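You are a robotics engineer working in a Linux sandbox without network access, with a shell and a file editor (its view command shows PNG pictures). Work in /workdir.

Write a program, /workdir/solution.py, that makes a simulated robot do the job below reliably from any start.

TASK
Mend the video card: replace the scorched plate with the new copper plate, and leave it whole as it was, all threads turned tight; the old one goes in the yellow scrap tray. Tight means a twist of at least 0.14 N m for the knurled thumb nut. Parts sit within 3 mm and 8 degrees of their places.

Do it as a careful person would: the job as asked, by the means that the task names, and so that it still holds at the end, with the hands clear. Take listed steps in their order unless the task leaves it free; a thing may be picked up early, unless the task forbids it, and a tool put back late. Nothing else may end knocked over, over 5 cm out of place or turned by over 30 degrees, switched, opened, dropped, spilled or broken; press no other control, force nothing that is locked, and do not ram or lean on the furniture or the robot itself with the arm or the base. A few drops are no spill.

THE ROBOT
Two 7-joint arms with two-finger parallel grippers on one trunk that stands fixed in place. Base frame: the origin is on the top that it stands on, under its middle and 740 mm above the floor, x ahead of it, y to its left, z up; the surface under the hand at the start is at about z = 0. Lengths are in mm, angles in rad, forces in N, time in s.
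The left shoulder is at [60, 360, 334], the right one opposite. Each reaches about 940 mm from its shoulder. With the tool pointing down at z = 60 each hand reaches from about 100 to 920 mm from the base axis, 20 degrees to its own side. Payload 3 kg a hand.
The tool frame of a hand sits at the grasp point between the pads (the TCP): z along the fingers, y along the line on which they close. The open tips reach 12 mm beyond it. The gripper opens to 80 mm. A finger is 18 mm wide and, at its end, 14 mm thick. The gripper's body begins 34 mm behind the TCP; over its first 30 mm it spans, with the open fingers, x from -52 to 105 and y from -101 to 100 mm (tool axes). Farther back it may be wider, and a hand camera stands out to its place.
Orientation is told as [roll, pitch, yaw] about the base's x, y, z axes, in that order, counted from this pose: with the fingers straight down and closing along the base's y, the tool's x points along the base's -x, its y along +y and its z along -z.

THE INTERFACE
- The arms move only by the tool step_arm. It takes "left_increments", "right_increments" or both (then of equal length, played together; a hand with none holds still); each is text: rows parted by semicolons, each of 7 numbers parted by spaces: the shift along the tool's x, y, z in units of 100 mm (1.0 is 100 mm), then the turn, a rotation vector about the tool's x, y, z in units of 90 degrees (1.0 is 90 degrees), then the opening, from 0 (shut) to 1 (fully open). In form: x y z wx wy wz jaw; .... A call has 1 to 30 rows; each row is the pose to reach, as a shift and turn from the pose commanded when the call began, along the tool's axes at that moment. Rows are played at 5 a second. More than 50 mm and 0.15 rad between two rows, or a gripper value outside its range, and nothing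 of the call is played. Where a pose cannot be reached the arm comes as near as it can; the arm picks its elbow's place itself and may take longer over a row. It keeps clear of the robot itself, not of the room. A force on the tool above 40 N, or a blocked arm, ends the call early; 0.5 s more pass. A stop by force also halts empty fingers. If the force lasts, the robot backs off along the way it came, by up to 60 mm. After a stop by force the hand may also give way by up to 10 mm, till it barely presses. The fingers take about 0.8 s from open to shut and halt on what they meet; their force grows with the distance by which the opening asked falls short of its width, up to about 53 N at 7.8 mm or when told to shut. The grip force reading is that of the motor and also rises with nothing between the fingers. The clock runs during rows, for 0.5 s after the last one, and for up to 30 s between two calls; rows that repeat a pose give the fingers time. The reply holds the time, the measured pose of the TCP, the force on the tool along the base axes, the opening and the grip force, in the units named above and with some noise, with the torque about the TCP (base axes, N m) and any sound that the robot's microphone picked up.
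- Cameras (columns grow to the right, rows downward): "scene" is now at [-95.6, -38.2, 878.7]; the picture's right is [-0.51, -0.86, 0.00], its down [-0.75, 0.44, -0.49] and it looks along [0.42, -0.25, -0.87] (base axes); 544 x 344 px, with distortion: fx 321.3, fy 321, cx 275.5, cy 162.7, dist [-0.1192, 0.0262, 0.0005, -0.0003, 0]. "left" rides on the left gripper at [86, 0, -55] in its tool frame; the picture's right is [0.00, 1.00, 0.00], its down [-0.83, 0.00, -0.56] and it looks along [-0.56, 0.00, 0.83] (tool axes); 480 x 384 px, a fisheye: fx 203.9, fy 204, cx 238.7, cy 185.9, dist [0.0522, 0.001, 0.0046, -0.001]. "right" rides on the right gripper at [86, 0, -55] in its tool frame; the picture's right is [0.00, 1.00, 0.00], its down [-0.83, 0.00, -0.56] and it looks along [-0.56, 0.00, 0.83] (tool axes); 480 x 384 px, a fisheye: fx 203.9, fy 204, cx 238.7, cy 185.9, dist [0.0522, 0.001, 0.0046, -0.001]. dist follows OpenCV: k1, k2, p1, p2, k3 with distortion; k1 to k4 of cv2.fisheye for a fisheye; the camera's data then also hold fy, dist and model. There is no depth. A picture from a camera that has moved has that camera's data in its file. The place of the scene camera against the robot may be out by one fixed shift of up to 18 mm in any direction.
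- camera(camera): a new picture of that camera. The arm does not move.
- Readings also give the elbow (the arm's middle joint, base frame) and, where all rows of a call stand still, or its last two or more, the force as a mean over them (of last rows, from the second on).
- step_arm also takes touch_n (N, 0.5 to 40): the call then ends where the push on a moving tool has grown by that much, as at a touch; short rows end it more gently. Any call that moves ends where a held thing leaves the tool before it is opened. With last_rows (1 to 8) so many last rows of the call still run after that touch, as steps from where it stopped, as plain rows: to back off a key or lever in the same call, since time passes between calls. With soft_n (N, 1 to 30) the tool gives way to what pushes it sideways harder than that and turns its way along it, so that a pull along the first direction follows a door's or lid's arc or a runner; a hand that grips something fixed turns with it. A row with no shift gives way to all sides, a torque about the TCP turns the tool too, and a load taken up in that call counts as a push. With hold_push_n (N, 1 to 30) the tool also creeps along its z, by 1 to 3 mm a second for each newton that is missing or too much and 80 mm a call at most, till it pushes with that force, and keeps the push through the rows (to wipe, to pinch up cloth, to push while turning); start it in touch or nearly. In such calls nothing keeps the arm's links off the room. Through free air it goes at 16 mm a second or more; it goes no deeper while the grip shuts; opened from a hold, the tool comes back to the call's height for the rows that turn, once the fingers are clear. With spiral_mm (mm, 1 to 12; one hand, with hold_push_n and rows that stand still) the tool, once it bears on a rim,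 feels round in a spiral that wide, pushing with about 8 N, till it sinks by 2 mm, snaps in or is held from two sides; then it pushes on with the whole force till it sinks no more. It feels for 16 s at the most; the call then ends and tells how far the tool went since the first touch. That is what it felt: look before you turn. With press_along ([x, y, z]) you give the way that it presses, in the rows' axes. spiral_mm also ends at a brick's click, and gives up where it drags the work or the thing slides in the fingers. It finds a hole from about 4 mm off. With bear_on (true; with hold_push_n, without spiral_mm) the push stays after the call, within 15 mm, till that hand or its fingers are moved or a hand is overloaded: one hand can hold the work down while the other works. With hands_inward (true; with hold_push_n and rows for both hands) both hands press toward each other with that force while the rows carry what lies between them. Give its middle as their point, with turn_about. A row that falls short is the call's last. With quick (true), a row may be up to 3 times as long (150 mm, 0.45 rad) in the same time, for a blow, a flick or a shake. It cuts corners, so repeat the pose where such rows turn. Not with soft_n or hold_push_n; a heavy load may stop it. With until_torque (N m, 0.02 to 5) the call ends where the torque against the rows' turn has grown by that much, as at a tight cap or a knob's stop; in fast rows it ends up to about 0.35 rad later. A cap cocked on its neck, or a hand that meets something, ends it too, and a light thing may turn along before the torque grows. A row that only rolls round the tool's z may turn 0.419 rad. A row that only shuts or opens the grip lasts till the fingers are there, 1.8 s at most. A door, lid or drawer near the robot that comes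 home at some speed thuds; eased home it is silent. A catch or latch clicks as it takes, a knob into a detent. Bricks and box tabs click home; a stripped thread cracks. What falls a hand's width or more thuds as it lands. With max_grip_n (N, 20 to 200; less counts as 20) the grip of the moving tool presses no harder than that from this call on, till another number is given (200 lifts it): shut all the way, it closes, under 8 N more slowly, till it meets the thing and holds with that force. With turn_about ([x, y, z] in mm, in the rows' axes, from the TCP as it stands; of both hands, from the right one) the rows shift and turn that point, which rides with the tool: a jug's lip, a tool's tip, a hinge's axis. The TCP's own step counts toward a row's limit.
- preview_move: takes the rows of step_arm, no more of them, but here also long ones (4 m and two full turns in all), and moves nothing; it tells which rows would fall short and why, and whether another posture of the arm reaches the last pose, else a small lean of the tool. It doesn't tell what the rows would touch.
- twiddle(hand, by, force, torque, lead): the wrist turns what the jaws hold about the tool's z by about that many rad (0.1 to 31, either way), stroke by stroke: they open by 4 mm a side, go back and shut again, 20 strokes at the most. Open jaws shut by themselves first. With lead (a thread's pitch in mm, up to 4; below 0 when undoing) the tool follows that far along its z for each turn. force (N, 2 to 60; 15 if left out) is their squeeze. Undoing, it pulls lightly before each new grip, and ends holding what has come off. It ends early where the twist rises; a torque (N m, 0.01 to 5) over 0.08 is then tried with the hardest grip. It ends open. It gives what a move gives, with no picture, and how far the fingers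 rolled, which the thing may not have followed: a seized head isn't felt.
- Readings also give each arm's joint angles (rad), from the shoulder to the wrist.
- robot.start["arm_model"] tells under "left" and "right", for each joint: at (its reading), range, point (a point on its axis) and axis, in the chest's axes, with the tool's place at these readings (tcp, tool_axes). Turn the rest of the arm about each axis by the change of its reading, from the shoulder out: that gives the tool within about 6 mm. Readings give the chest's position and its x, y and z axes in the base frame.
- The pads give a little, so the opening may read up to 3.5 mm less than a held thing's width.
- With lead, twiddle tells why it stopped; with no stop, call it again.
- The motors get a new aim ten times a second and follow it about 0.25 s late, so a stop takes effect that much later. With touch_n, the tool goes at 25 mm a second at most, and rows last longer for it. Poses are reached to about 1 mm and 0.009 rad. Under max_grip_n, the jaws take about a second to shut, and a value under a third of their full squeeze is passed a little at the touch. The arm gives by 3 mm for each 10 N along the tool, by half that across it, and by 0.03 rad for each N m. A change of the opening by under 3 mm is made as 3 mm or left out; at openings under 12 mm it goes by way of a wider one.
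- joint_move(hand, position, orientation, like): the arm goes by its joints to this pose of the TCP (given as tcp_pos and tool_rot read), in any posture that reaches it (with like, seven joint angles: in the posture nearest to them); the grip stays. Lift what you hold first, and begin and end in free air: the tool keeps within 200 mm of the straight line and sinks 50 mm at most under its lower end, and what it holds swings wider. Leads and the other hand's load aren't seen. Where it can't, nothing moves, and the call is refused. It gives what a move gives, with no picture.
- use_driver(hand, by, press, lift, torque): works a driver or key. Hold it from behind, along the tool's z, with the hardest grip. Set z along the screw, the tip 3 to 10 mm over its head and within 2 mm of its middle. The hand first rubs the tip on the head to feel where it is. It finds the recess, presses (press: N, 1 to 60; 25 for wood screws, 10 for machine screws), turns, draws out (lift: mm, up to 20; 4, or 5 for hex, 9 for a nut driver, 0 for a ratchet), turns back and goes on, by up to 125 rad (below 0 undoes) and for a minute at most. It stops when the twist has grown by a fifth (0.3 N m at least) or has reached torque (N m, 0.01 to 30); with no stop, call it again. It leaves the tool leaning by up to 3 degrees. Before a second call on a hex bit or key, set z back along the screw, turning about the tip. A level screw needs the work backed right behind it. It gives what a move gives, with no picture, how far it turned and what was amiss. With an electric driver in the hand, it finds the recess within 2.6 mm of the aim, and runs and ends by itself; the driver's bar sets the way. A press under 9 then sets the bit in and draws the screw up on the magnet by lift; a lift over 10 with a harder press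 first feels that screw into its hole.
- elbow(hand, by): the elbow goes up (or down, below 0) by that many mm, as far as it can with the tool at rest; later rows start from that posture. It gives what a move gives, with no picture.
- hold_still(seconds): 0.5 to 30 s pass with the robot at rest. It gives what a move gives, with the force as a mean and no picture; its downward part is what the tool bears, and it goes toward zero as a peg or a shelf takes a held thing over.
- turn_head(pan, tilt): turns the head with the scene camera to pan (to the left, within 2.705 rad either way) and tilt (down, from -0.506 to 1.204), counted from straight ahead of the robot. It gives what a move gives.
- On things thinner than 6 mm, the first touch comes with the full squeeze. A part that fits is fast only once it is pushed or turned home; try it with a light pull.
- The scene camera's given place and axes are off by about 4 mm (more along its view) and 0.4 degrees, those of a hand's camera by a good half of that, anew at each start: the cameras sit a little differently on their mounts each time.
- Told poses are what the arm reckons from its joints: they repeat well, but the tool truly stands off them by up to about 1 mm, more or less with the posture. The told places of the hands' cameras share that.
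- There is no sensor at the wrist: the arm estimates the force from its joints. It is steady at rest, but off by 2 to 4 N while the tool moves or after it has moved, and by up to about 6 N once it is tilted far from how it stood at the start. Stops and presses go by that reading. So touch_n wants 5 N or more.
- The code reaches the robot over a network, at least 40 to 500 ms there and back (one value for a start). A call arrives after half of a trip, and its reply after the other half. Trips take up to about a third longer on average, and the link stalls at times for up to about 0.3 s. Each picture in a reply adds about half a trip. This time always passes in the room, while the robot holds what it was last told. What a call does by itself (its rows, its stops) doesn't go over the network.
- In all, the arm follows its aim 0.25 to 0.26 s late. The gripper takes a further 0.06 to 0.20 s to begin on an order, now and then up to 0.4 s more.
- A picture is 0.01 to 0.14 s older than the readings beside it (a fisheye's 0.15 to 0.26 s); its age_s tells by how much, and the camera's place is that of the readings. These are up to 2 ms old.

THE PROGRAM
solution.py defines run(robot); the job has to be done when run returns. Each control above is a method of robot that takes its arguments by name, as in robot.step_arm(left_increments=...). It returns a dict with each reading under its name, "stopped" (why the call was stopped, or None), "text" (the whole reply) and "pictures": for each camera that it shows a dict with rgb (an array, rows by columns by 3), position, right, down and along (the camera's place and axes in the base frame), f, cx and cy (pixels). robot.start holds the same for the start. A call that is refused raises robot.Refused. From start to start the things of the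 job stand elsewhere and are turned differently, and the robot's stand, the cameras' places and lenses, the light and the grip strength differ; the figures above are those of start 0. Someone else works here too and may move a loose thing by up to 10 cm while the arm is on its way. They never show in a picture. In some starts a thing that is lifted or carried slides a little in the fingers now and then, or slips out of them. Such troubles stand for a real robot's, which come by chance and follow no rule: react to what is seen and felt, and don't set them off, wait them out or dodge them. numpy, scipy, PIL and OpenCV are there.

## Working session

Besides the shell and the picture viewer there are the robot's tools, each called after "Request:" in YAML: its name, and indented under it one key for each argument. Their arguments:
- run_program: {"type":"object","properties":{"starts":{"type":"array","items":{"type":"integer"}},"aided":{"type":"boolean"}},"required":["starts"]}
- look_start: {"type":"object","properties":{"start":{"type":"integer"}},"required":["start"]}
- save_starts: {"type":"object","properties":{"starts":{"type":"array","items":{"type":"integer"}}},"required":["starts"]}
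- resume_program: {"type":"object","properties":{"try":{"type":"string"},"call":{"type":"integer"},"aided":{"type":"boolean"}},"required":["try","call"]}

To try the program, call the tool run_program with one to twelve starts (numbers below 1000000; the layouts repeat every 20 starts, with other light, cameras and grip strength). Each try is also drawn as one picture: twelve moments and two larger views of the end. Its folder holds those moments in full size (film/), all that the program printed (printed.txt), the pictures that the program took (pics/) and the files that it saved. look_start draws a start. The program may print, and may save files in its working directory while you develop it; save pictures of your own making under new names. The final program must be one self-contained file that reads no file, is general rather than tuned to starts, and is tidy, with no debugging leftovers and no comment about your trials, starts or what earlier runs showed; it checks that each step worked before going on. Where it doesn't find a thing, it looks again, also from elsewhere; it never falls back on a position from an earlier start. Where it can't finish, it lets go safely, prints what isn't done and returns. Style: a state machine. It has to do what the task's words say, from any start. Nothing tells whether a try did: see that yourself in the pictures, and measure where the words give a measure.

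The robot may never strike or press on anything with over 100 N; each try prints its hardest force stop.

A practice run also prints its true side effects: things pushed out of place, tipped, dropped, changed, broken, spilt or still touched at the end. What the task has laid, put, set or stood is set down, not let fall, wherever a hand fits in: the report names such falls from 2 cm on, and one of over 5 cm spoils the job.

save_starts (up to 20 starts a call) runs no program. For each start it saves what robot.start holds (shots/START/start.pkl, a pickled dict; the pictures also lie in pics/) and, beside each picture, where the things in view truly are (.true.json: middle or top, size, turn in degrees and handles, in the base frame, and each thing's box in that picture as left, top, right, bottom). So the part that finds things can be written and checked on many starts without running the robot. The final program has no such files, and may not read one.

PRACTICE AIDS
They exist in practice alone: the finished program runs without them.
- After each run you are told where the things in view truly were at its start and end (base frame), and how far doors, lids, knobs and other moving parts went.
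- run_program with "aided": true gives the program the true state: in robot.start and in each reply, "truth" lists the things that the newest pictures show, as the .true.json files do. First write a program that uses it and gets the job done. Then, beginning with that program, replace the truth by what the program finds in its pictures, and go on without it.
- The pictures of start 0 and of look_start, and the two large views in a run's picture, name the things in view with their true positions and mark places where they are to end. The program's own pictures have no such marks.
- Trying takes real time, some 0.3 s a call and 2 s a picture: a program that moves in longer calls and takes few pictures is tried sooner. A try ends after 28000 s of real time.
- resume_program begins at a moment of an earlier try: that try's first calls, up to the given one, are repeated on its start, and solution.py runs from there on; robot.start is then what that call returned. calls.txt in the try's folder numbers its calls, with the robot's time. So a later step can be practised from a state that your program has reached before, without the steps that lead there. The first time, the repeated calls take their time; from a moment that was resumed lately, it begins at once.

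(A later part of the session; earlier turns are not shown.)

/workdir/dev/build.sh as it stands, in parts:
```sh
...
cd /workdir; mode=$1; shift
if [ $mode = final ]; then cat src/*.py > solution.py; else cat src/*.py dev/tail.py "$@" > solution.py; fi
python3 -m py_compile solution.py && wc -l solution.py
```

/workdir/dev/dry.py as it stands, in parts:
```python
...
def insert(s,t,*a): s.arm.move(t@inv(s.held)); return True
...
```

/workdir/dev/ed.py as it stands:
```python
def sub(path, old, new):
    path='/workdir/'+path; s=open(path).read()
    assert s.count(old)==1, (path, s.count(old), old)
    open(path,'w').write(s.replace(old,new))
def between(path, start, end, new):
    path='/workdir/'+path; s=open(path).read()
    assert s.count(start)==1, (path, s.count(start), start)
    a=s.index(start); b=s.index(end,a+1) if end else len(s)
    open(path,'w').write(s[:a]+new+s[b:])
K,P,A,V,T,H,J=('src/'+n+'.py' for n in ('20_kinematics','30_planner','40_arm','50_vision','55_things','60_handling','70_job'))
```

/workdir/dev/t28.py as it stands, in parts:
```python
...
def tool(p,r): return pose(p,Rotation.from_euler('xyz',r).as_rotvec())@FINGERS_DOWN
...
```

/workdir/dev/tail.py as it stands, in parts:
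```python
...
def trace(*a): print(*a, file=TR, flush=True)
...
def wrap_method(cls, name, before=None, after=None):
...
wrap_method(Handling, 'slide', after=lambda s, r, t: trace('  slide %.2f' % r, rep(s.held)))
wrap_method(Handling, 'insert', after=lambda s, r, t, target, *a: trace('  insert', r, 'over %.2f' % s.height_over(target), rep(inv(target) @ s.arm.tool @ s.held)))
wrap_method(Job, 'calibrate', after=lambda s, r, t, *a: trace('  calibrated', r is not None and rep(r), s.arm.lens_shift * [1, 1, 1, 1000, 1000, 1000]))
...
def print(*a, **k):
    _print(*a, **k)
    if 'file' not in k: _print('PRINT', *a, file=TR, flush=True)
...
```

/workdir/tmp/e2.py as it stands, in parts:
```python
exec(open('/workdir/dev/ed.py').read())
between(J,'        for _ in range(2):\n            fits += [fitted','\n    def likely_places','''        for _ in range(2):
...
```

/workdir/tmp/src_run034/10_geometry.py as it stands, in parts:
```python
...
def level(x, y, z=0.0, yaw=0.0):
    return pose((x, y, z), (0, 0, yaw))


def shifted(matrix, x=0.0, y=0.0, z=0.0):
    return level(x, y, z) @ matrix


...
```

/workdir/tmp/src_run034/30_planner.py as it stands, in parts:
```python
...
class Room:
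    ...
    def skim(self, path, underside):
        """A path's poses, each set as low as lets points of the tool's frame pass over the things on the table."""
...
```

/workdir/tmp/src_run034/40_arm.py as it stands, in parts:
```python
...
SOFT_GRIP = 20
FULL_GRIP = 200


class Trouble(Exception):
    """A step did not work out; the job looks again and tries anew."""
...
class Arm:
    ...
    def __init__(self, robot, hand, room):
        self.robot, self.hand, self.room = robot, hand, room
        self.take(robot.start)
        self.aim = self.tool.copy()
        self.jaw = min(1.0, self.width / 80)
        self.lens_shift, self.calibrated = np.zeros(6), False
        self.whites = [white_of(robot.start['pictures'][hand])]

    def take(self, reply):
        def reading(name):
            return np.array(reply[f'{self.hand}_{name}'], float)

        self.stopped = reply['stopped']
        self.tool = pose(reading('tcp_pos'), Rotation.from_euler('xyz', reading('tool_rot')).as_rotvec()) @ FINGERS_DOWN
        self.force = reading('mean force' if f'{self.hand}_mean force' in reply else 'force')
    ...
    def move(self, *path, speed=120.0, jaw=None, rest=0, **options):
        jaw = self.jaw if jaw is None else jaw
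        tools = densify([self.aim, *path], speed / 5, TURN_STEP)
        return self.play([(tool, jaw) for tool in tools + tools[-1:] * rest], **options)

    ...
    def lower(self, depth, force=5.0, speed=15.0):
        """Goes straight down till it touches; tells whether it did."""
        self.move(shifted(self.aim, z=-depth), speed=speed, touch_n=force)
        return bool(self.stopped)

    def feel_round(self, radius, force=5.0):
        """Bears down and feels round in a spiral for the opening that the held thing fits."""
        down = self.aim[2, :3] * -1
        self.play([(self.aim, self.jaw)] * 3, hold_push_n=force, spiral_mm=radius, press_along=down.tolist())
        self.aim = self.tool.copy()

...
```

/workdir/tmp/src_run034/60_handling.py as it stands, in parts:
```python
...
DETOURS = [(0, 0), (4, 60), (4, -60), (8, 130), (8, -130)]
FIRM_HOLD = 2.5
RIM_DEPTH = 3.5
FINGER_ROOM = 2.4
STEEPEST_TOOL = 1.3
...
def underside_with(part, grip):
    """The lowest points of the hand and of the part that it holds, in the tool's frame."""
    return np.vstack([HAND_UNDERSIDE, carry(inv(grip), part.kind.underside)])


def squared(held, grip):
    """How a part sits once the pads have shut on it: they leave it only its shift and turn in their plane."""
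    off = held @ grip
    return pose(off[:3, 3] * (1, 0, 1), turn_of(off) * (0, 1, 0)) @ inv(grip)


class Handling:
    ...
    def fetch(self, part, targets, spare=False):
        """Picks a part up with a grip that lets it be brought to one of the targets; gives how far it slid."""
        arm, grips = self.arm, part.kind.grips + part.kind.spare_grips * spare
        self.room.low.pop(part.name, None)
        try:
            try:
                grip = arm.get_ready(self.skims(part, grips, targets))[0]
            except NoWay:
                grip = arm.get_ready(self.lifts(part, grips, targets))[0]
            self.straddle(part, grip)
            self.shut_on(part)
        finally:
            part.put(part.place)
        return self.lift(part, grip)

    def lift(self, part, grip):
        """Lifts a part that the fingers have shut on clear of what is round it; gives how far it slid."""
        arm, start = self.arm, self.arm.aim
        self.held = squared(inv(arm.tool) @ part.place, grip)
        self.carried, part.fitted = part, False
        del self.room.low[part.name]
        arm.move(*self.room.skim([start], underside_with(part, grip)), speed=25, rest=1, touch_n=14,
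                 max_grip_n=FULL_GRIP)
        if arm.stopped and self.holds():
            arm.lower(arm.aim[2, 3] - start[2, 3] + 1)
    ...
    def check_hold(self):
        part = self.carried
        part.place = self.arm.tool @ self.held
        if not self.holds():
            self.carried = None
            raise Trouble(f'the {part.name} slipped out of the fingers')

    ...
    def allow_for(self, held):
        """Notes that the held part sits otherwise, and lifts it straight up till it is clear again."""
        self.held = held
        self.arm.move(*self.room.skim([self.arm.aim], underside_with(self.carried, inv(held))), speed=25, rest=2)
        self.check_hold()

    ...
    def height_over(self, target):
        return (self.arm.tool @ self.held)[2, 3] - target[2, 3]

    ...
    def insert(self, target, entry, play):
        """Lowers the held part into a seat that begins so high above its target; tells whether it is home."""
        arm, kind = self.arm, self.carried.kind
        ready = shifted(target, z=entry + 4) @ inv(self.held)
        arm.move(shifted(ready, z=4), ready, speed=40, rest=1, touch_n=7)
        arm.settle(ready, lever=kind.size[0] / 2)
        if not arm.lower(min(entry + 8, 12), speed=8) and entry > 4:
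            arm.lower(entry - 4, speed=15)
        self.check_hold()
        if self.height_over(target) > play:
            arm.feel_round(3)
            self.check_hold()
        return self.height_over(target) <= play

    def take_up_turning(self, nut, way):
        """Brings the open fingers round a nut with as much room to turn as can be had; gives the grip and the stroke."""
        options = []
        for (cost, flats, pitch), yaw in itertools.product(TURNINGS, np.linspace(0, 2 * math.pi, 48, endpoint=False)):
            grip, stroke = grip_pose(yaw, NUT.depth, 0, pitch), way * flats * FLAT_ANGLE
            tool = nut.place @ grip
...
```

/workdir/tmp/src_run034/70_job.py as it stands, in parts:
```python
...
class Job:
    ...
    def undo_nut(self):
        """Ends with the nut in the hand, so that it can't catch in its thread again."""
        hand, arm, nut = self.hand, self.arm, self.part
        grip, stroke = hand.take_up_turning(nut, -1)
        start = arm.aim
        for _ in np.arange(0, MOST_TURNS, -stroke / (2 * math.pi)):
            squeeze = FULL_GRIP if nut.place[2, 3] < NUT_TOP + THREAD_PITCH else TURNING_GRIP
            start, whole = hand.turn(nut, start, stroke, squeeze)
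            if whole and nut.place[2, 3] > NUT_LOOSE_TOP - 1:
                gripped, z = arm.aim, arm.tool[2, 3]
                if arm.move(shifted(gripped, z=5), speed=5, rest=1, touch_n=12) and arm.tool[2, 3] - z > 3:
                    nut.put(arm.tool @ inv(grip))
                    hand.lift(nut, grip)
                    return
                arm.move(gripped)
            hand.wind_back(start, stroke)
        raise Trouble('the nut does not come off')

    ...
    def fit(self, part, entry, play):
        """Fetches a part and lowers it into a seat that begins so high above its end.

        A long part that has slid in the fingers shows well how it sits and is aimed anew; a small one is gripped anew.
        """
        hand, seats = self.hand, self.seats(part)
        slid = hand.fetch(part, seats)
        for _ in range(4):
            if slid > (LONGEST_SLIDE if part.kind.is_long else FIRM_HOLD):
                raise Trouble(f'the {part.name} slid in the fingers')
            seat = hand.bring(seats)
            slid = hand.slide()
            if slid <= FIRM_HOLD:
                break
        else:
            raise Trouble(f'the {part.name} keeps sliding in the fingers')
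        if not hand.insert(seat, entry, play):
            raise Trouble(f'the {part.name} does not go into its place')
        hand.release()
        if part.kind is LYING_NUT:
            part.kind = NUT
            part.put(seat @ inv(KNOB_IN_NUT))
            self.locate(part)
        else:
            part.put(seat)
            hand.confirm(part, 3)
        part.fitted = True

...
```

Request:
resume_program:
  try: "034_start2"
  call: 340
  aided: true

```text
start 2: the program ran to its end; ended at 807 s after 8 calls; force stops 0; side effects: gpu sink is still touched; picture: runs/035_start2/film.png
truly, at the start (base frame, mm): copper plate middle [218.0, -487.0, 16.0], turned -87.0 degrees; wide heat sink middle [245.0, -280.0, 30.0], turned -90.0 degrees; card fan middle [245.0, -247.0, 42.0], turned -90.0 degrees; card fan middle [245.0, -313.0, 42.0], turned -90.0 degrees; fan shroud middle [245.0, -280.0, 37.0], turned -90.0 degrees; knurled thumb nut middle [245.0, -194.0, 64.0], turned -90.0 degrees; knurled thumb nut middle [245.0, -366.0, 64.0], turned -90.0 degrees; yellow scrap tray top [366.0, -568.0, 4.0], turned 90.0 degrees; yellow scrap tray middle [366.0, -568.0, 12.0], turned -90.0 degrees; video card leaflet middle [576.0, -216.0, 133.0], turned -107.0 degrees; plate holder middle [219.0, -526.0, 7.0], turned -87.0 degrees
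truly, at the end (base frame, mm): wide heat sink middle [245.0, -280.0, 81.0], turned -90.0 degrees; card fan middle [245.0, -247.0, 93.0], turned -90.0 degrees; card fan middle [245.0, -313.0, 93.0], turned -90.0 degrees; fan shroud middle [187.0, -40.0, 15.0], turned -150.0 degrees; knurled thumb nut middle [277.0, -100.0, 12.0], turned -7.0 degrees; knurled thumb nut middle [260.0, -674.0, 12.0], turned -45.0 degrees; scorched plate middle [367.0, -569.0, 7.0], turned 136.0 degrees; yellow scrap tray top [366.0, -568.0, 4.0], turned 90.0 degrees; plate holder middle [219.0, -526.0, 7.0], turned -87.0 degrees; video card leaflet middle [576.0, -216.0, 133.0], turned -107.0 degrees; yellow scrap tray middle [366.0, -568.0, 12.0], turned -90.0 degrees; green keycap middle [235.0, 190.0, 6.0], turned -4.0 degrees; red keycap middle [285.0, 189.0, 6.0], turned -94.0 degrees
ad pan, tilt': [-0.696, 0.96]}
clock: 794.2
left_tcp_pos: [214.2, 756.5, 446.5]
left_tool_rot: [-0.302, 0.281, 0.356]
left_force: [-1.5, 1.3, 0.2]
left_mean force: [-1.34, 1.63, 0.04]
left_moment: [-0.22, -0.23, -0.01]
left_grip_width: 79.9
left_grip_force: 0.1
left_joint angles: [-1.19, -0.148, -0.009, 1.899, -0.002, 1.801, -0.799]
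left_elbow: [72.1, 393.1, 658.9]
right_tcp_pos: [245.6, -245.2, 38.4]
right_tool_rot: [-0.003, 0.307, 1.558]
right_force: [4.7, 0.1, 3.6]
right_mean force: [1.08, -0.32, 0.96]
right_moment: [-0.19, 0.26, 1.19]
right_grip_width: 57.7
right_grip_force: 44.9
right_joint angles: [-0.401, -1.248, 1.977, 2.974, 1.59, 1.136, -1.662]
right_elbow: [-195.8, -169.0, 403.0]
right joints allow a turn about the tool's z of: [3.665, -1.92]
the right tool went since the first touch: [-0.3, 0.3, 0.0]
chest position: [0.0, 0.0, 334.0]
chest axes: [[1.0, 0.0, 0.0], [0.0, 1.0, 0.0], [0.0, 0.0, 1.0]]
head pan, tilt: [-0.696, 0.96]
start [245.6, -245.2, 38.4] [-0.003, 0.307, 1.558] F [4.7, 0.1, 3.6] [1.08, -0.32, 0.96] M [-0.19, 0.26, 1.19] w 57.7 None
still [245.6, -245.2, 38.4] [-0.003, 0.307, 1.558] F [4.9, 0.1, 3.3] [4.82, 0.28, 3.38] M [-0.22, 0.24, 1.14] w 57.7 None
give [245.3, -245.1, 38.3] [-0.004, 0.309, 1.562] F [1.1, -1.1, 3.7] [0.99, -1.03, 3.81] M [-0.2, 0.19, 0.25] w 57.7 None
give [245.3, -245.0, 38.4] [-0.005, 0.307, 1.564] F [0.3, 0.2, 3.3] [-0.02, 0.44, 3.52] M [-0.19, 0.29, 0.08] w 57.7 None
give [245.4, -245.0, 38.3] [-0.002, 0.307, 1.566] F [0.7, -0.3, 4.2] [0.59, 0.1, 3.75] M [-0.16, 0.35, 0.02] w 57.7 None
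give [245.4, -245.0, 38.3] [-0.002, 0.307, 1.566] F [0.8, -0.2, 4.3] [0.83, -0.13, 4.32] M [-0.16, 0.34, 0.02] w 57.7 None
lower [245.3, -245.0, 38.5] [-0.005, 0.304, 1.564] F [-0.4, 0.5, -1.1] None M [-0.02, 0.07, 0.13] w 57.7 stopped in row 3 (right hand): the force on the tool changed by as much as was asked; the commanded pose now lies on the row's line, as far along as the tool got
up [245.0, -245.4, 89.6] [0.002, 0.302, 1.567] F [2.9, 1.0, -0.8] None M [-0.11, 0.38, -0.1] w 57.7 None
[('wide heat sink', [245.0, -280.0, 81.0], 0), ('card fan', [245.0, -247.0, 93.0], 0), ('card fan', [245.0, -313.0, 93.0], 0), ('fan shroud', [187.0, -40.0, 15.0], 0), ('knurled thumb nut', [277.0, -100.0, 12.0], 0), ('plate holder', [219.0, -526.0, 7.0], 0), ('video card leaflet', [576.0, -216.0, 133.0], 0), ('yellow scrap tray', [366.0, -568.0, 12.0], 0), ('green keycap', [235.0, 190.0, 6.0], 0), ('red keycap', [285.0, 189.0, 6.0], 0)]
```

```bash
cd /workdir && ls runs | tr '\n' ' '; echo; for d in runs/02[0-9]* runs/03[0-4]*; do [ -f $d/trace.txt ] || continue; python3 - $d <<'E'
import sys,re
d=sys.argv[1]; L=[l for l in open(d+'/trace.txt') if l.startswith('PRINT')]
out=[];prac=False
for l in L:
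    if 'practice drop' in l: prac=True; continue
    m=re.search(r'the (.*) slipped out',l)
    if m: out.append(('P:' if prac else '')+m.group(1)); prac=False
end='ok' if any('is mended' in l for l in L) else 'NOT' if any('Not done' in l for l in L) else '-'
if out or end!='ok': print(d[5:],end,out)
E
done
```

```text
002_start15 003_start4 004_start7 005_start7 006_start7 007_start11 007_start7 008_start11 008_start7 009_start12 009_start5 009_start7 009_start8 010_start18 010_start27 010_start32 011_start32 012_start32 013_start0 013_start11 013_start13 013_start15 013_start16 013_start17 013_start18 013_start19 013_start4 013_start5 014_start18 015_start4 015_start5 016_start0 016_start13 016_start15 016_start19 016_start4 016_start5 017_start0 017_start15 017_start16 017_start18 018_start0 018_start1 019_start0 020_start0 021_start0 022_start0 022_start5 023_start0 023_start5 024_start9 025_start13 025_start19 025_start5 025_start6 026_start20 026_start23 026_start24 026_start28 026_start29 026_start31 026_start33 026_start36 026_start37 026_start38 026_start39 026_start47 027_start0 027_start1 027_start11 027_start13 027_start14 027_start17 027_start18 027_start2 028_start31 029_start40 029_start41 029_start44 029_start45 029_start51 029_start53 029_start54 029_start56 029_start57 029_start58 029_start59 030_start15 031_start0 031_start1 031_start12 031_start19 031_start2 031_start3 031_start4 031_start5 031_start66 031_start7 031_start78 031_start8 032_start100 032_start102 032_start104 032_start105 032_start106 032_start107 032_start109 032_start111 032_start113 032_start116 032_start118 032_start119 033_start1 033_start100 033_start102 033_start104 033_start105 033_start111 033_start113 033_start15 033_start16 033_start3 033_start35 033_start6 034_start0 034_start1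 034_start104 034_start105 034_start12 034_start13 034_start15 034_start19 034_start2 034_start5 034_start7 034_start9 035_start2 
020_start0 - []
021_start0 - []
022_start0 NOT []
022_start5 NOT []
023_start5 NOT []
024_start9 - []
025_start13 NOT []
025_start19 NOT []
025_start5 NOT []
025_start6 NOT ['copper plate']
026_start20 NOT []
026_start23 ok ['scorched plate in the tray": the scorched plate']
026_start24 NOT ['scorched plate']
026_start31 NOT []
026_start33 NOT []
026_start36 NOT []
026_start37 NOT []
026_start38 NOT []
027_start0 - []
027_start1 - []
027_start11 - []
027_start13 - []
027_start14 - []
027_start17 - []
027_start18 - []
027_start2 - []
028_start31 - []
029_start58 NOT []
029_start59 NOT ['thumb nuts off": the first nut']
031_start0 NOT ['shroud and the heat sink off": the shroud', 'P:shroud and the heat sink off": the heat sink']
031_start1 NOT ['P:heat sink and the shroud back": the shroud']
031_start12 NOT ['P:shroud and the heat sink off": the shroud']
031_start19 ok ['P:thumb nuts off": the first nut', 'heat sink and the shroud back": the heat sink']
031_start2 ok ['P:scorched plate in the tray": the scorched plate']
031_start3 NOT ['scorched plate in the tray": the scorched plate', 'P:copper plate": the copper plate']
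031_start4 NOT ['P:shroud and the heat sink off": the heat sink']
031_start5 NOT ['P:thumb nuts off": the first nut', 'shroud and the heat sink off": the heat sink']
031_start66 NOT []
031_start7 NOT ['thumb nuts off": the first nut', 'heat sink and the shroud back": the shroud', 'P:thumb nuts back": the second nut']
031_start8 NOT ['thumb nuts off": the second nut', 'P:heat sink and the shroud back": the heat sink']
032_start100 ok ['P:thumb nuts off": the first nut', 'P:thumb nuts off": the second nut']
032_start102 ok ['P:thumb nuts off": the first nut', 'thumb nuts back": the first nut', 'P:thumb nuts back": the first nut']
032_start104 ok ['P:thumb nuts off": the first nut', 'P:thumb nuts back": the first nut', 'P:thumb nuts off": the second nut', 'P:thumb nuts back": the second nut', 'P:thumb nuts off": the first nut', 'P:thumb nuts back": the first nut']
032_start105 ok ['P:thumb nuts off": the first nut', 'P:thumb nuts back": the first nut', 'P:thumb nuts off": the second nut', 'P:thumb nuts back": the second nut']
032_start106 ok ['P:thumb nuts off": the first nut', 'P:thumb nuts back": the first nut', 'P:thumb nuts off": the second nut', 'P:thumb nuts back": the second nut']
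032_start107 NOT ['P:thumb nuts off": the first nut']
032_start109 ok ['P:thumb nuts off": the first nut', 'P:thumb nuts off": the second nut', 'P:thumb nuts back": the second nut']
032_start111 NOT ['P:thumb nuts off": the first nut', 'P:thumb nuts off": the second nut']
032_start113 NOT ['P:thumb nuts off": the first nut', 'thumb nuts back": the first nut']
032_start116 - ['P:thumb nuts off": the first nut', 'P:thumb nuts back": the first nut', 'P:thumb nuts off": the second nut', 'P:thumb nuts back": the second nut']
032_start118 NOT ['P:thumb nuts off": the first nut']
032_start119 NOT ['P:thumb nuts off": the first nut', 'P:thumb nuts back": the first nut']
033_start1 NOT ['P:heat sink and the shroud back": the shroud']
033_start102 ok ['shroud and the heat sink off": the shroud']
033_start104 NOT []
033_start105 ok ['first nut']
033_start113 ok ['thumb nuts back": the second nut']
033_start15 NOT []
033_start3 ok ['P:copper plate": the copper plate', 'copper plate": the copper plate', 'thumb nuts back": the first nut']
034_start0 NOT ['P:shroud and the heat sink off": the heat sink']
034_start1 NOT ['P:heat sink and the shroud back": the shroud']
034_start12 ok ['P:copper plate": the copper plate']
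034_start13 ok ['P:shroud and the heat sink off": the shroud']
034_start15 ok ['scorched plate in the tray": the scorched plate', 'copper plate": the copper plate']
034_start19 ok ['shroud and the heat sink off": the shroud', 'P:thumb nuts back": the first nut']
034_start2 NOT ['P:scorched plate in the tray": the scorched plate', 'heat sink']
034_start5 ok ['P:thumb nuts back": the second nut']
034_start7 ok ['P:heat sink and the shroud back": the heat sink', 'thumb nuts back": the first nut']
034_start9 ok ['P:thumb nuts off": the first nut', 'thumb nuts off": the second nut', 'shroud and the heat sink off": the shroud']
```

```bash
cd /workdir && for r in 034_start0 034_start1 034_start13 034_start7 034_start19 034_start9 033_start102 031_start0 031_start19 031_start5 031_start7; do echo "--- $r"; n=$(grep -n -E "(sink|shroud) slipped out" runs/$r/trace.txt | head -1 | cut -d: -f1); sed -n "$((n-7)),$((n))p" runs/$r/trace.txt | grep -E "rows|joint_move|drop" | cut -c1-290 | tail -3;  sed -n "$n,\$p" runs/$r/trace.txt | grep -m1 "picture.*s" | cut -c1-220; done
```

```text
--- 034_start0
   #191 t519 r rows13 {'touch_n': 14, 'max_grip_n': 200} [245.4, -280.7, 93.4] [-0.002, 0.152, 1.577] F [-1.3, -1.0, -3.3] Mz -0.31 w 57.6 [ 1.77  0.36 -1.4   2.8  -2.57 -0.39  1.4 ]  
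PRINT practice drop at row 3 of 11
   #194 t522 r rows6  [320.8, -280.5, 78.1] [0.002, 0.15, 1.574] F [-0.6, -1.2, 0.8] Mz -0.13 w 73.6 [ 1.33  0.48 -1.09  2.59 -2.47 -0.45  1.22]  
   #206 picture 19 sink [353.0, -280.0, 19.0] y-90.0 t173; fan [370.0, -247.0, 6.0] y-91.0 t180; fan [373.0, -312.0, 6.0] y-89.0 t180; shroud [201.0, -41.0, 15.0] y-150.0 t0
--- 034_start1
   #287 t687 r rows9 {'touch_n': 14, 'max_grip_n': 200} [348.9, -214.3, 69.5] [0.002, 0.248, 1.567] F [1.4, -0.6, -1.3] Mz -0.04 w 57.4 [-1.12 -0.39  1.89  2.84  0.53  0.4  -1.32]  
PRINT practice drop at row 6 of 11
   #290 t691 r rows9  [245.2, -228.4, 108.1] [-0.003, 0.246, 1.569] F [1.6, -0.1, -0.4] Mz 0.06 w 73.4 [-0.21 -1.5   1.68  3.03  1.43  1.46 -1.65]  
   #305 picture 34 sink [245.0, -279.0, 30.0] y-90.0 t0; fan [245.0, -246.0, 42.0] y-90.0 t0; fan [245.0, -312.0, 42.0] y-90.0 t0; shroud [345.0, -274.0, 29.0] y-104.0 t90
--- 034_start13
   #192 t382 r rows12 {'touch_n': 14, 'max_grip_n': 200} [246.4, -432.3, 108.1] [0.0, 0.251, -1.565] F [-0.1, -1.2, -0.1] Mz -0.07 w 57.4 [ 1.24 -0.46 -1.68  2.77  2.63 -0.49 -1.52]  
PRINT practice drop at row 4 of 25
   #195 t384 r rows7  [188.7, -525.1, 108.4] [-0.004, 0.253, -2.352] F [0.2, -1.4, 0.2] Mz 0.15 w 73.3 [ 0.65 -0.46 -1.64  2.77  2.64 -0.45 -1.32]  
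   #207 picture 17 sink [245.0, -380.0, 30.0] y-90.0 t0; fan [245.0, -347.0, 42.0] y-90.0 t0; fan [246.0, -413.0, 42.0] y-90.0 t0; shroud [249.0, -447.0, 34.0] y-140.0 t25
--- 034_start7
   #208 t428 l rows9 {'touch_n': 14, 'max_grip_n': 200} [315.9, 54.3, 55.5] [-0.005, 0.15, -1.564] F [0.0, 0.0, -1.6] Mz -0.29 w 57.7 [ 0.51  0.26  0.33  2.62 -0.45  0.43 -0.32]  
PRINT practice drop at row 7 of 11
   #211 t432 l rows10  [195.5, 70.3, 93.6] [-0.002, 0.147, -1.569] F [0.1, 0.9, -0.7] Mz -0.25 w 73.6 [ 0.6  -0.05  0.55  2.88 -0.07  0.43 -0.35]  
   #217 picture 31 sink [221.0, 67.0, 29.0] y-90.0 t14; fan [224.0, 101.0, 40.0] y-90.0 t14; fan [224.0, 34.0, 40.0] y-90.0 t14; shroud [316.0, 295.0, 15.0] y-90.0 t0
--- 034_start19
   #136 t302 r rows3 {'max_grip_n': 20} [195.2, -27.5, 52.8] [0.003, 0.005, 1.573] F [1.7, -0.1, 1.4] Mz 0.09 w 57.7 [ 1.23  0.18 -0.03  2.82  0.05  0.14 -0.43]  
   #137 t303 r rows3 {'max_grip_n': 200} [195.2, -27.5, 52.8] [0.003, 0.003, 1.573] F [1.5, 0.0, 1.5] Mz 0.08 w 57.4 [ 1.23  0.18 -0.03  2.82  0.06  0.14 -0.43]  
   #138 t306 r rows12 {'touch_n': 14, 'max_grip_n': 200} [195.6, -27.8, 106.7] [0.003, 0.005, 1.574] F [0.8, -1.0, -1.4] Mz -0.05 w 39.5 [ 1.23 -0.03 -0.05  2.85 -0.    0.33 -0.39]  stopped in row 12 (right hand): the held thing left the tool; the commanded pose is now the measured one
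   #144 picture 16 sink [195.0, -30.0, 30.0] y-90.0 t0; fan [195.0, 3.0, 42.0] y-90.0 t0; fan [195.0, -63.0, 42.0] y-90.0 t0; shroud [195.0, -30.0, 38.0] y-90.0 t0
--- 034_start9
   #177 t414 l rows3 {'max_grip_n': 20} [259.1, 194.3, 53.1] [0.0, -0.004, 0.787] F [-0.9, 1.3, 2.7] Mz 0.03 w 57.5 [ 0.18  0.33  0.74  2.7   2.26 -0.29 -0.61]  
   #178 t415 l rows3 {'max_grip_n': 200} [259.1, 194.3, 53.1] [0.0, -0.004, 0.787] F [-0.9, 1.2, 2.7] Mz 0.03 w 57.1 [ 0.18  0.33  0.73  2.7   2.26 -0.29 -0.61]  
   #179 t419 l rows12 {'touch_n': 14, 'max_grip_n': 200} [258.7, 194.1, 106.2] [0.002, -0.004, 0.787] F [0.0, 0.1, -1.0] Mz -0.16 w 33.6 [-0.27  0.25  1.13  2.66  2.58 -0.44 -0.99]  stopped in row 12 (left hand): the held thing left the tool; the commanded pose is now the measured one
   #187 picture 25 sink [258.0, 194.0, 30.0] y-135.0 t0; fan [282.0, 218.0, 42.0] y-135.0 t0; fan [235.0, 171.0, 42.0] y-135.0 t0; shroud [258.0, 194.0, 38.0] y-135.0 t0
--- 033_start102
   #181 t490 r rows3 {'max_grip_n': 20} [246.5, -279.2, 54.0] [-0.002, 0.152, 1.583] F [-0.8, 2.3, -0.9] Mz 0.02 w 57.7 [-1.73 -0.38  2.06  2.81 -2.35 -0.27  1.14]  
   #182 t492 r rows3 {'max_grip_n': 200} [246.5, -279.2, 54.0] [-0.002, 0.152, 1.583] F [-0.7, 2.4, -0.8] Mz 0.02 w 57.4 [-1.73 -0.38  2.06  2.81 -2.35 -0.27  1.14]  
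   #183 t493 r rows12 {'touch_n': 14, 'max_grip_n': 200} [247.2, -279.0, 78.3] [-0.002, 0.147, 1.581] F [-1.0, -0.5, -1.1] Mz -0.03 w 0.6 [-1.5  -0.38  1.84  2.81 -2.44 -0.36  1.24]  stopped in row 6 (right hand): the held thing left the tool; the commanded pose is now the measured one
   #191 picture 14 sink [246.0, -280.0, 30.0] y-90.0 t0; fan [245.0, -247.0, 42.0] y-90.0 t0; fan [246.0, -313.0, 42.0] y-90.0 t0; shroud [245.0, -280.0, 38.0] y-90.0 t0
--- 031_start0
   #157 t452 r rows3 {'max_grip_n': 200} [245.9, -265.3, 53.0] [0.002, -0.002, 1.571] F [-0.8, 0.5, -0.2] Mz 0.08 w 57.2 [-0.1   0.21  0.91  2.94  1.98 -0.18 -2.76]  stops so far: 1, the hardest at 40 N
   #158 t456 r rows12 {'touch_n': 14, 'max_grip_n': 200} [246.1, -265.3, 106.9] [0.0, -0.001, 1.571] F [-0.6, 0.3, -1.2] Mz -0.11 w 57.2 [-0.97  0.27  1.68  2.85  2.41 -0.41 -3.32]  stops so far: 1, the hardest at 40 N
   #161 t459 r rows19  [236.1, -192.2, 107.0] [-0.005, -0.002, 1.244] F [-1.2, -2.0, -0.1] Mz -0.09 w 1.6 [-0.39  0.25  1.35  2.73  2.5  -0.43 -2.84]  stops so far: 1, the hardest at 40 N | stopped in row 6 (right hand): the held thing left the tool; the commanded pose is now the measured 
   #168 picture 16 sink [246.0, -280.0, 30.0] y-90.0 t0; fan [245.0, -247.0, 42.0] y-90.0 t0; fan [246.0, -313.0, 42.0] y-90.0 t0; shroud [238.0, -233.0, 57.0] y-100.0 t4
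--- 031_start19
   #254 t530 r rows11 {'touch_n': 7} [330.4, -28.5, 17.3] [0.0, 0.15, 1.576] F [0.7, -0.4, 2.5] Mz 0.13 w 80.1 [ 0.55  0.44  0.28  2.48 -0.59  0.41 -0.21]  stops so far: 1, the hardest at 51 N
   #255 t532 r rows3 {'max_grip_n': 200} [330.5, -28.6, 17.4] [0.0, 0.15, 1.576] F [0.9, 0.0, 2.6] Mz 0.15 w 57.7 [ 0.55  0.44  0.28  2.48 -0.59  0.41 -0.21]  stops so far: 1, the hardest at 51 N
   #256 t534 r rows9 {'touch_n': 14, 'max_grip_n': 200} [330.4, -28.8, 54.6] [-0.001, 0.149, 1.574] F [0.4, 0.4, -0.1] Mz -0.04 w 32.2 [ 0.49  0.32  0.36  2.52 -0.48  0.47 -0.29]  stops so far: 1, the hardest at 51 N | stopped in row 8 (right hand): the held thing left the tool; the comman
   #263 picture 36 sink [330.0, -31.0, 10.0] y-90.0 t0; fan [330.0, 2.0, 22.0] y-90.0 t0; fan [330.0, -64.0, 22.0] y-90.0 t0; shroud [256.0, 196.0, 15.0] y-30.0 t0
--- 031_start5
   #153 t384 l rows3 {'max_grip_n': 200} [194.4, 69.4, 37.4] [0.002, 0.15, -1.557] F [-1.5, -3.9, -0.8] Mz 0.23 w 57.8 [ 0.7   0.21  0.34  2.82 -0.55  0.28  0.01]  
   #154 t387 l rows13 {'touch_n': 14, 'max_grip_n': 200} [194.1, 69.8, 94.1] [0.002, 0.15, -1.557] F [-0.1, -2.9, -2.2] Mz -0.22 w 57.8 [ 0.65 -0.05  0.52  2.88 -0.08  0.44 -0.33]  
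   #157 t392 l rows15  [353.5, -1.8, 55.4] [0.0, 0.15, -1.566] F [0.8, -3.9, 1.1] Mz 0.03 w 0.0 [ 0.55  0.39  0.32  2.4  -0.44  0.53 -0.32]  stopped in row 13 (left hand): the held thing left the tool; the commanded pose is now the measured one
   #163 picture 23 sink [311.0, 17.0, 10.0] y-89.0 t0; fan [310.0, 50.0, 22.0] y-89.0 t0; fan [311.0, -15.0, 22.0] y-89.0 t0; shroud [314.0, 295.0, 15.0] y-60.0 t0
--- 031_start7
   #266 t531 l rows3 {'max_grip_n': 200} [315.9, 295.0, 30.3] [0.002, 0.002, 1.561] F [-0.4, -0.3, -0.6] Mz 0.03 w 57.3 [ 0.51  0.37 -0.5   2.69 -2.19 -0.22 -2.48]  stops so far: 1, the hardest at 42 N
   #267 t534 l rows9 {'touch_n': 14, 'max_grip_n': 200} [315.7, 295.2, 68.0] [0.002, 0.002, 1.558] F [-0.1, 0.2, -0.9] Mz -0.32 w 57.3 [ 0.92  0.33 -0.88  2.68 -2.33 -0.35 -2.3 ]  stops so far: 1, the hardest at 42 N
   #270 t537 l rows19  [256.7, 185.4, 104.1] [-0.002, 0.003, 1.565] F [-0.3, 0.7, -0.5] Mz -0.02 w 0.0 [ 1.71  0.27 -1.16  2.66 -2.52 -0.44 -1.58]  stops so far: 1, the hardest at 42 N | stopped in row 10 (left hand): the held thing left the tool; the commanded pose is now the measured one
   #279 picture 42 sink [195.0, 70.0, 30.0] y-90.0 t0; fan [195.0, 103.0, 42.0] y-90.0 t0; fan [195.0, 38.0, 42.0] y-90.0 t0; shroud [263.0, 200.0, 15.0] y-68.0 t0
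```

```bash
cd /workdir && cat > tmp/e1.py <<'E'
exec(open('/workdir/dev/ed.py').read())
sub(A, '''FULL_GRIP = 200
''', '''FULL_GRIP = 200
GIVE_PER_NEWTON = 0.15
GIVE_PER_TWIST = 0.03
''')
sub(A, '''        self.aim = self.tool.copy()

    def hover(''', '''        self.aim = self.tool.copy()

    def give_way(self):
        """Eases a strain on the tool by going where it is pushed and twisted."""
        for _ in range(3):
            x, y = self.tool[:2, 3]
            turned = level(x, y, 0, GIVE_PER_TWIST * self.twist) @ shifted(self.tool, -x, -y)
            self.move(shifted(turned, *GIVE_PER_NEWTON * self.force[:2]), rest=2)
            self.aim = self.tool.copy()

    def hover(''')
sub(H, '''        return self.lift(part, grip)

    def lift(self, part, grip):
        """Lifts a part that the fingers have shut on clear of what is round it; gives how far it slid."""
        arm, start = self.arm, self.arm.aim
        self.held = squared(inv(arm.tool) @ part.place, grip)
        self.carried, part.fitted = part, False
        del self.room.low[part.name]
        arm.move(*self.room.skim([start], underside_with(part, grip)), speed=25, rest=1, touch_n=14,
                 max_grip_n=FULL_GRIP)
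''', '''        return self.take_hold(part, grip)

    def take_hold(self, part, grip):
        """Notes how a part that the fingers have shut on sits, and lifts it; gives how far it slid."""
        self.held = squared(inv(self.arm.tool) @ part.place, grip)
        self.carried, part.fitted = part, False
        del self.room.low[part.name]
        return self.lift()

    def clear_pose(self):
        """The pose straight above the tool's in which the held part is clear of what is round it."""
        return self.room.skim([self.arm.aim], underside_with(self.carried, inv(self.held)))[0]

    def lift(self):
        """Lifts the held part clear, or lets it be if it is caught; gives how far it slid."""
        arm, part, start = self.arm, self.carried, self.arm.aim
        arm.move(self.clear_pose(), speed=25, rest=1, touch_n=14, max_grip_n=FULL_GRIP)
''')
sub(H, '''        self.arm.move(*self.room.skim([self.arm.aim], underside_with(self.carried, inv(held))), speed=25, rest=2)
''', '''        self.arm.move(self.clear_pose(), speed=25, rest=2)
''')
sub(H, '''        """Lowers the held part into a seat that begins so high above its target; tells whether it is home."""
        arm, kind = self.arm, self.carried.kind
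''', '''        """Lowers the held part into a seat that begins so high above its target; if it isn't home, lifts it out."""
        arm, part = self.arm, self.carried
''')
sub(H, '''lever=kind.size[0] / 2)
        if not arm.lower''', '''lever=part.kind.size[0] / 2)
        if not arm.lower''')
sub(H, '''            arm.feel_round(3)
            self.check_hold()
        return self.height_over(target) <= play
''', '''            arm.feel_round(3)
            if abs(arm.twist) > STRAINING_TWIST:
                arm.give_way()
                arm.lower(4, speed=8)
            self.check_hold()
        if self.height_over(target) > play:
            self.lift()
            raise Trouble(f'the {part.name} does not go into its place')
''')
sub(H, '''FIRM_HOLD = 2.5
''', '''FIRM_HOLD = 2.5
STRAINING_TWIST = 0.6
''')
sub(J, '''        if not hand.insert(seat, entry, play):
            raise Trouble(f'the {part.name} does not go into its place')
''', '''        hand.insert(seat, entry, play)
''')
sub(J, "hand.lift(nut, grip)", "hand.take_hold(nut, grip)")
sub('dev/tail.py', "wrap_method(Handling, 'insert', after=lambda s, r, t, target, *a: trace('  insert', r,", "wrap_method(Handling, 'insert', after=lambda s, r, t, target, *a: trace('  insert', True,")
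E
python3 tmp/e1.py && grep -n "lift(" src/*.py dev/dry.py; sed -n 1,200p dev/dry.py
```

```text
src/60_handling.py:210:        return self.lift()
src/60_handling.py:216:    def lift(self):
src/60_handling.py:321:            self.lift()
dev/dry.py:54:        job.part.put(a.tool@inv(g)); job.hand.lift(job.part,g)
"""Offline dry run of the planning for a layout."""
exec(open('/workdir/dev/t12.py').read().split("if __name__")[0])
import inspect,os
class Bot:
    class Refused(Exception): pass
    def __init__(s,i): s.start=pickle.load(open(f'/workdir/shots/{i}/start.pkl','rb'))
OUT=[]; SWITCH=[True]
def say(*a): OUT.append(' '.join(str(x) for x in a))
def fam(q): return ('F+' if q[4]>1.7 else 'F-' if q[4]<-1.7 else 'n')
def play(self,rows,**o):
    tools=densify([self.tool]+[t for t,_ in rows],30,0.3)
    c=follow(self.hand,[self.joints],tools)[0]
    self.minslack=min(getattr(self,'minslack',99),self.room.slack(self.hand,c).min())
    if np.isnan(c[-1]).any():
        k=np.isnan(c[:,0]).argmax(); say('SHORT',[f.function for f in inspect.stack()[1:5]],'%d/%d'%(k,len(c)),tools[k][:3,3].round(),c[k-1] if k else self.joints)
        if k: self.joints=self.room.joints[self.hand]=c[k-1]; self.tool=tools[k-1]
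        self.aim=self.tool.copy(); return False
    self.joints=self.room.joints[self.hand]=c[-1]; self.aim,self.jaw=rows[-1]; self.tool=self.aim.copy(); self.stopped=None
    return True
def hop(self,q):
    self.joints=self.room.joints[self.hand]=q; self.aim=tool_pose(self.hand,q); self.tool=self.aim.copy(); self.hops=getattr(self,'hops',0)+1; return True
Arm.play,Arm.hop,Arm.can_follow,Arm.look=play,hop,(lambda s,p:True),(lambda s:None)
Kind.fit=lambda s,v,p,*a,**k:(p,1.0)
Handling.holds=lambda s:True
Handling.slide=lambda s:0.0
def set_down(s,t): s.arm.move(t@inv(s.held)); s.release()
def insert(s,t,*a): s.arm.move(t@inv(s.held)); return True
Handling.set_down,Handling.insert=set_down,insert
_lifts=Handling.lifts
def lifts(s,*a): say('HIGH'); return _lifts(s,*a)
Handling.lifts=lifts
def make(i,force=None):
    room,card,L=room_for(i); job=Job(Bot(i)); R=job.room
    def colour(views,c,points):
        p=carry(inv(card),points); m=(p[...,0]>-310)|(p[...,1]<-75); m&=(p[...,1]>-340)&(p[...,1]<400)&(p[...,0]<440)
        for f in [Box(level(10, y, 80), (210, 190, 80)) for y in (-360, 360)]: m&=f.ground_distance(points)>0
        m&=np.min([s.ground_distance(points) for s in room.tall[:1]+[Box(card,(262,86,1)),Box(tray,(104,104,1)),Box(L['copper plate']@level(39,0),(150,70,1))]],0)>0
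        m&=norm(points[...,:2],axis=-1)>55
        return m[None]*1.0
    globals()['colour_at']=colour
    tray=card@level(288,121,24)
    def survey():
        for arm in job.arms.values(): arm.rise(345)
        job.use(min(SIDE,key=lambda h:norm(card[:3,3]-shoulder(h))))
        job.hand.look_round(card[:3,3],OVERVIEW_HEIGHT)
        R.tall=room.tall; job.tray.begin_at(tray); job.new_plate.begin_at(shifted(at_height(L['copper plate'],19),*eval(os.environ.get('PL','0,0')))); job.note_card(card)
        R.low['holder']=Box(at_height(L['copper plate'],13)@level(39,0),(150,70,13),((0,0,-8,150,70,5),(-39,0,0,24,24,13),(39,0,0,24,24,13)))
        e={h:round(job.ease(h),1) for h in SIDE}; best=force or max(SIDE,key=e.get); say(e)
        if best!=job.arm.hand: job.use(best); job.hand.look_round(card[:3,3],OVERVIEW_HEIGHT)
        say('low views',len(job.hand.look_round(card[:3,3],TRAVEL_HEIGHT+5)))
        job.surveyed=True
    def undo():
        g,s=job.hand.take_up_turning(job.part,-1); say('stroke %.1f tilt %.2f'%(s,tilt_of(g))); a=job.arm; a.play([(t,0) for t in rolled(a.aim,s,9)])
        job.part.put(a.tool@inv(g)); job.hand.lift(job.part,g)
    def tighten():
        g,s=job.hand.take_up_turning(job.part,1); say('stroke %.1f tilt %.2f'%(s,tilt_of(g))); job.part.put(job.part.home); job.part.tight=True
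    job.survey,job.undo_nut,job.tighten_nut=survey,undo,tighten
    return job,card
def dry(i,force=None,until=None,verbose=True):
    job,card=make(i,force); state=State.SURVEY; short=[]; failed=None
    while state is not State.DONE and state is not until:
        t0=time.time(); OUT.clear(); part=job.part; name=state.name+(str(job.nuts.index(part)) if 'NUT' in state.name else '')
        for a in job.arms.values(): a.hops=0; a.minslack=99
        try: getattr(job,state.name.lower())(); state,job.part=job.next_step()
        except Trouble as e:
            print(i,job.arm.hand,name,part and part.name,'TROUBLE',e,*OUT,'%.0fs'%(time.time()-t0),flush=True)
            job.step=state; job.troubles.append((state,part))
            if job.troubles.count((state,part))>(2 if SWITCH[0] else 0) or job.hand.carried is not None: break
            for a in job.arms.values(): a.calibrated=True
            job.work_round(part); short.append('<'+job.arm.hand+'>'); continue
        line='%s %s hops %d slack %.0f %.0fs'%(name,fam(job.arm.joints),job.arm.hops,job.arm.minslack,time.time()-t0)
        if verbose: print(i,job.arm.hand,line,*OUT,rep(inv(card)@part.place)[[0,1,5]].round() if 'PARK' in name else '',flush=True)
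        short.append('!'*('HIGH' in OUT)+'S'*any('SHORT' in o for o in OUT)+'%s/%d/%.0f/%.0fs'%(fam(job.arm.joints),job.arm.hops,job.arm.minslack,time.time()-t0))
    if not verbose: print(i,job.arm.hand,state.name,*short,flush=True)
    return job,card
if __name__=='__main__' and sys.argv[0].endswith('dry.py'):
    for a in sys.argv[1].split(','):
        dry(int(a.rstrip('lr')),{'l':'left','r':'right'}.get(a[-1]),verbose=len(sys.argv)>2)
```

```bash
cd /workdir && python3 dev/tr.py 034_start15 | sed -E 's/ [A-Z]\[[^]]*\]q[0-9.]*//g' | cut -c1-400; grep -n "hardest at" runs/034_start104/trace.txt | head -2 | cut -c1-500
```

```text
1 SURVEY None r t0
59 UNDO_NUT first r t76 FORCE@140 p9(85,-64,89 y90 t0) slide1.51
188 PARK_NUT first r t405 p10(265,-196,12 y75 t0)
199 UNDO_NUT second r t432 short p12(-36,-185,89 y90 t0)(265,-196,12 y75 t0) slide0.61
358 PARK_NUT second r t769 p13(-199,-325,12 y165 t0)(265,-196,12 y75 t0)
367 PARK_COOLER shroud r t785 slide1.20
412 PARK_COOLER heat sink r t865 slide1.31
438 SCRAP_OLD_PLATE scorched plate r t911 noplan slide0.95 noplan !the scorched plate slipped out of the fingers.
468 RECOVER scorched plate r t948
538 SCRAP_OLD_PLATE scorched plate r t1006 !the scorched plate is not where it was.
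546 RECOVER scorched plate r t1018
610 SCRAP_OLD_PLATE scorched plate r t1070 slide0.41
637 FIT_NEW_PLATE copper plate r t1108 noplan slide0.92 noplan !the copper plate slipped out of the fingers.
659 RECOVER copper plate r t1139
693 FIT_NEW_PLATE copper plate r t1160 slide0.10 slide1.28 insert True 0.68
726 SEAT_COOLER heat sink r t1206 noplan slide0.52 noplan slide0.38 insert True 1.52
791 SEAT_COOLER shroud r t1324 noplan slide1.33 noplan !the arm found no way.
831 RECOVER shroud r t1384 slide0.31
865 SEAT_COOLER shroud r t1472 noplan slide0.66 noplan !the arm found no way.
884 RECOVER shroud r t1488
951 SEAT_COOLER shroud l t1652 noplan slide1.07 noplan !the arm found no way.
973 RECOVER shroud l t1694 noplan slide0.63 noplan
1011 SEAT_COOLER shroud l t1796 noplan slide0.73 noplan !the arm found no way.
1030 RECOVER shroud l t1812
1051 SEAT_COOLER shroud r t1884 noplan slide1.81 noplan slide7.63 slide0.34 insert True 0.38
1120 SET_NUT second r t2005 short p89(-200,-325,50 y158 t1)(265,-196,12 y75 t0) slide0.49 p90(-35,-184,88 y-142 t1)(265,-196,12 y75 t0) slide0.75 insert True -0.00 p91(-36,-185,68 y-142 t0)(265,-196,12 y75 t0)
1181 TIGHTEN_NUT second r t2118 !The second nut is tight with 0.20 N m.
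1362 SET_NUT first r t2440 p93(265,-196,12 y75 t0) p94(264,-196,50 y73 t0) slide0.53 p95(84,-62,88 y72 t0) slide0.15 insert True 1.10 p96(86,-63,68 y67 t0)
1427 TIGHTEN_NUT first r t2541 !the hand was held up at the nut.
1461 RECOVER first r t2604 p98(86,-63,68 y66 t0)
1764 TIGHTEN_NUT first r t2610 !The first nut is tight with 0.24 N m.
1886 INSPECT None r t2903 !The card is mended.
303:   #247 t515 l rows14 {'touch_n': 5.0} [267.6, 202.2, 37.7] [-0.003, 0.203, 0.786] F [1.4, -0.6, -0.2] Mz 0.12 w 57.6 [-0.85 -0.76  1.85  2.92  1.68  0.92  0.22]  stops so far: 1, the hardest at 63 N | stopped in row 14 (left hand): the force on the tool passed its limit at 63 N (the readings are from after the stop); the commanded pose is now the measured one
305:   #248 t516 l rows3  [267.6, 202.2, 37.7] [-0.003, 0.203, 0.786] F [1.5, -0.4, 0.1] Mz 0.13 w 79.6 [-0.85 -0.76  1.85  2.92  1.68  0.92  0.22]  stops so far: 1, the hardest at 63 N
```

```bash
cd /workdir && sed -i 's/job.hand.lift(job.part,g)/job.hand.take_hold(job.part,g)/' dev/dry.py && python3 - <<'E'
import glob,re
for d in sorted(glob.glob('/workdir/runs/03[1-4]*')):
    st=''
    try: L=open(d+'/trace.txt').read().split('\n')
    except: continue
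    for i,l in enumerate(L):
        if l.startswith('=='): st=l[3:]
        m=re.search(r'passed its limit at (\d+)',l)
        if m and int(m.group(1))>=45:
            print(d[14:],i+1,m.group(1),st.split(' t')[0],'|',re.sub(r' F \[.*w ',' w ',l.split('  st')[0].strip())[:170], re.search(r'row \d+',l.split('stopped')[-1]).group(0) if 'row' in l.split('stopped')[-1] else '')
E
```

```text
031_start19 90 51 PARK_NUT first nut right | #73 t160 r rows3  [204.1, -123.5, 90.8] [0.037, -0.005, 1.231] w 39.9 [-0.04  0.45  1.25  2.66  2.23 -0.5  -2.35] row 3
032_start106 88 48 PARK_NUT first nut left | #71 t154 l rows3  [195.8, 123.7, 91.5] [-0.04, -0.005, 2.962] w 38.3 [ 0.47  0.28  0.72  2.58  2.65 -0.44  1.45] row 3
032_start116 61 61 UNDO_NUT first nut right | #49 t67 r rows14 {'max_grip_n': 200} [155.3, -61.9, 69.4] [0.0, -0.199, 2.223] w 19.8 [-0.25 -0.46  1.77  2.87  1.58  0.57 -2.18] row 1
032_start116 63 56 UNDO_NUT first nut right | #51 t69 r rows14 {'max_grip_n': 200} [154.9, -61.0, 69.1] [0.002, -0.197, 2.223] w 19.8 [-0.26 -0.46  1.78  2.86  1.58  0.57 -2.17] row 1
032_start116 69 45 UNDO_NUT first nut right | #57 t88 r rows14 {'max_grip_n': 200} [156.0, -62.7, 70.3] [0.002, -0.201, 2.222] w 19.8 [-0.25 -0.46  1.76  2.87  1.58  0.57 -2.18] row 1
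033_start105 88 47 PARK_NUT first nut left | #72 t166 l rows13  [196.2, -15.5, 90.8] [0.03, 0.002, 0.616] w 17.3 [1.16 0.11 0.06 2.71 0.   0.35 1.83] row 4
033_start105 92 48 RECOVER first nut left | #74 t168 l rows16  [197.5, -15.0, 90.3] [0.054, 0.005, 0.623] w 17.5 [1.15 0.12 0.07 2.69 0.03 0.38 1.81] row 4
033_start105 96 47 RECOVER first nut left | #76 t170 l rows16  [198.3, -14.9, 90.4] [0.078, 0.011, 0.594] w 17.5 [1.13 0.12 0.08 2.68 0.04 0.41 1.76] row 4
033_start105 100 48 RECOVER first nut left | #78 t172 l rows16  [199.5, -14.2, 90.3] [0.097, 0.01, 0.601] w 17.3 [1.13 0.13 0.08 2.67 0.05 0.44 1.76] row 4
033_start105 104 48 RECOVER first nut left | #80 t174 l rows15  [199.4, -14.7, 90.3] [0.122, -0.005, 0.574] w 17.5 [1.13 0.13 0.08 2.64 0.02 0.48 1.76] row 3
033_start105 108 82 RECOVER first nut left | #82 t177 l rows11  [199.3, -21.9, 92.9] [0.124, -0.012, 0.555] w 0.0 [1.13 0.14 0.08 2.62 0.   0.5  1.77] row 4
033_start16 59 50 UNDO_NUT first nut right | #47 t68 r rows1 {'max_grip_n': 20} [156.8, -63.5, 70.3] [-0.002, -0.202, 2.223] w 19.6 [-0.25 -0.46  1.76  2.87  1.58  0.57 -2.19] row 1
033_start35 1828 92 FIT_NEW_PLATE copper plate right | #641 t1299 r rows3 {'hold_push_n': 5.0, 'spiral_mm': 3} [31.6, -130.0, 32.0] [-0.005, 0.0, -0.784] w the measured o row 3
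034_start104 303 63 SEAT_COOLER heat sink left | #247 t515 l rows14 {'touch_n': 5.0} [267.6, 202.2, 37.7] [-0.003, 0.203, 0.786] w 57.6 [-0.85 -0.76  1.85  2.92  1.68  0.92  0.22] row 14
```

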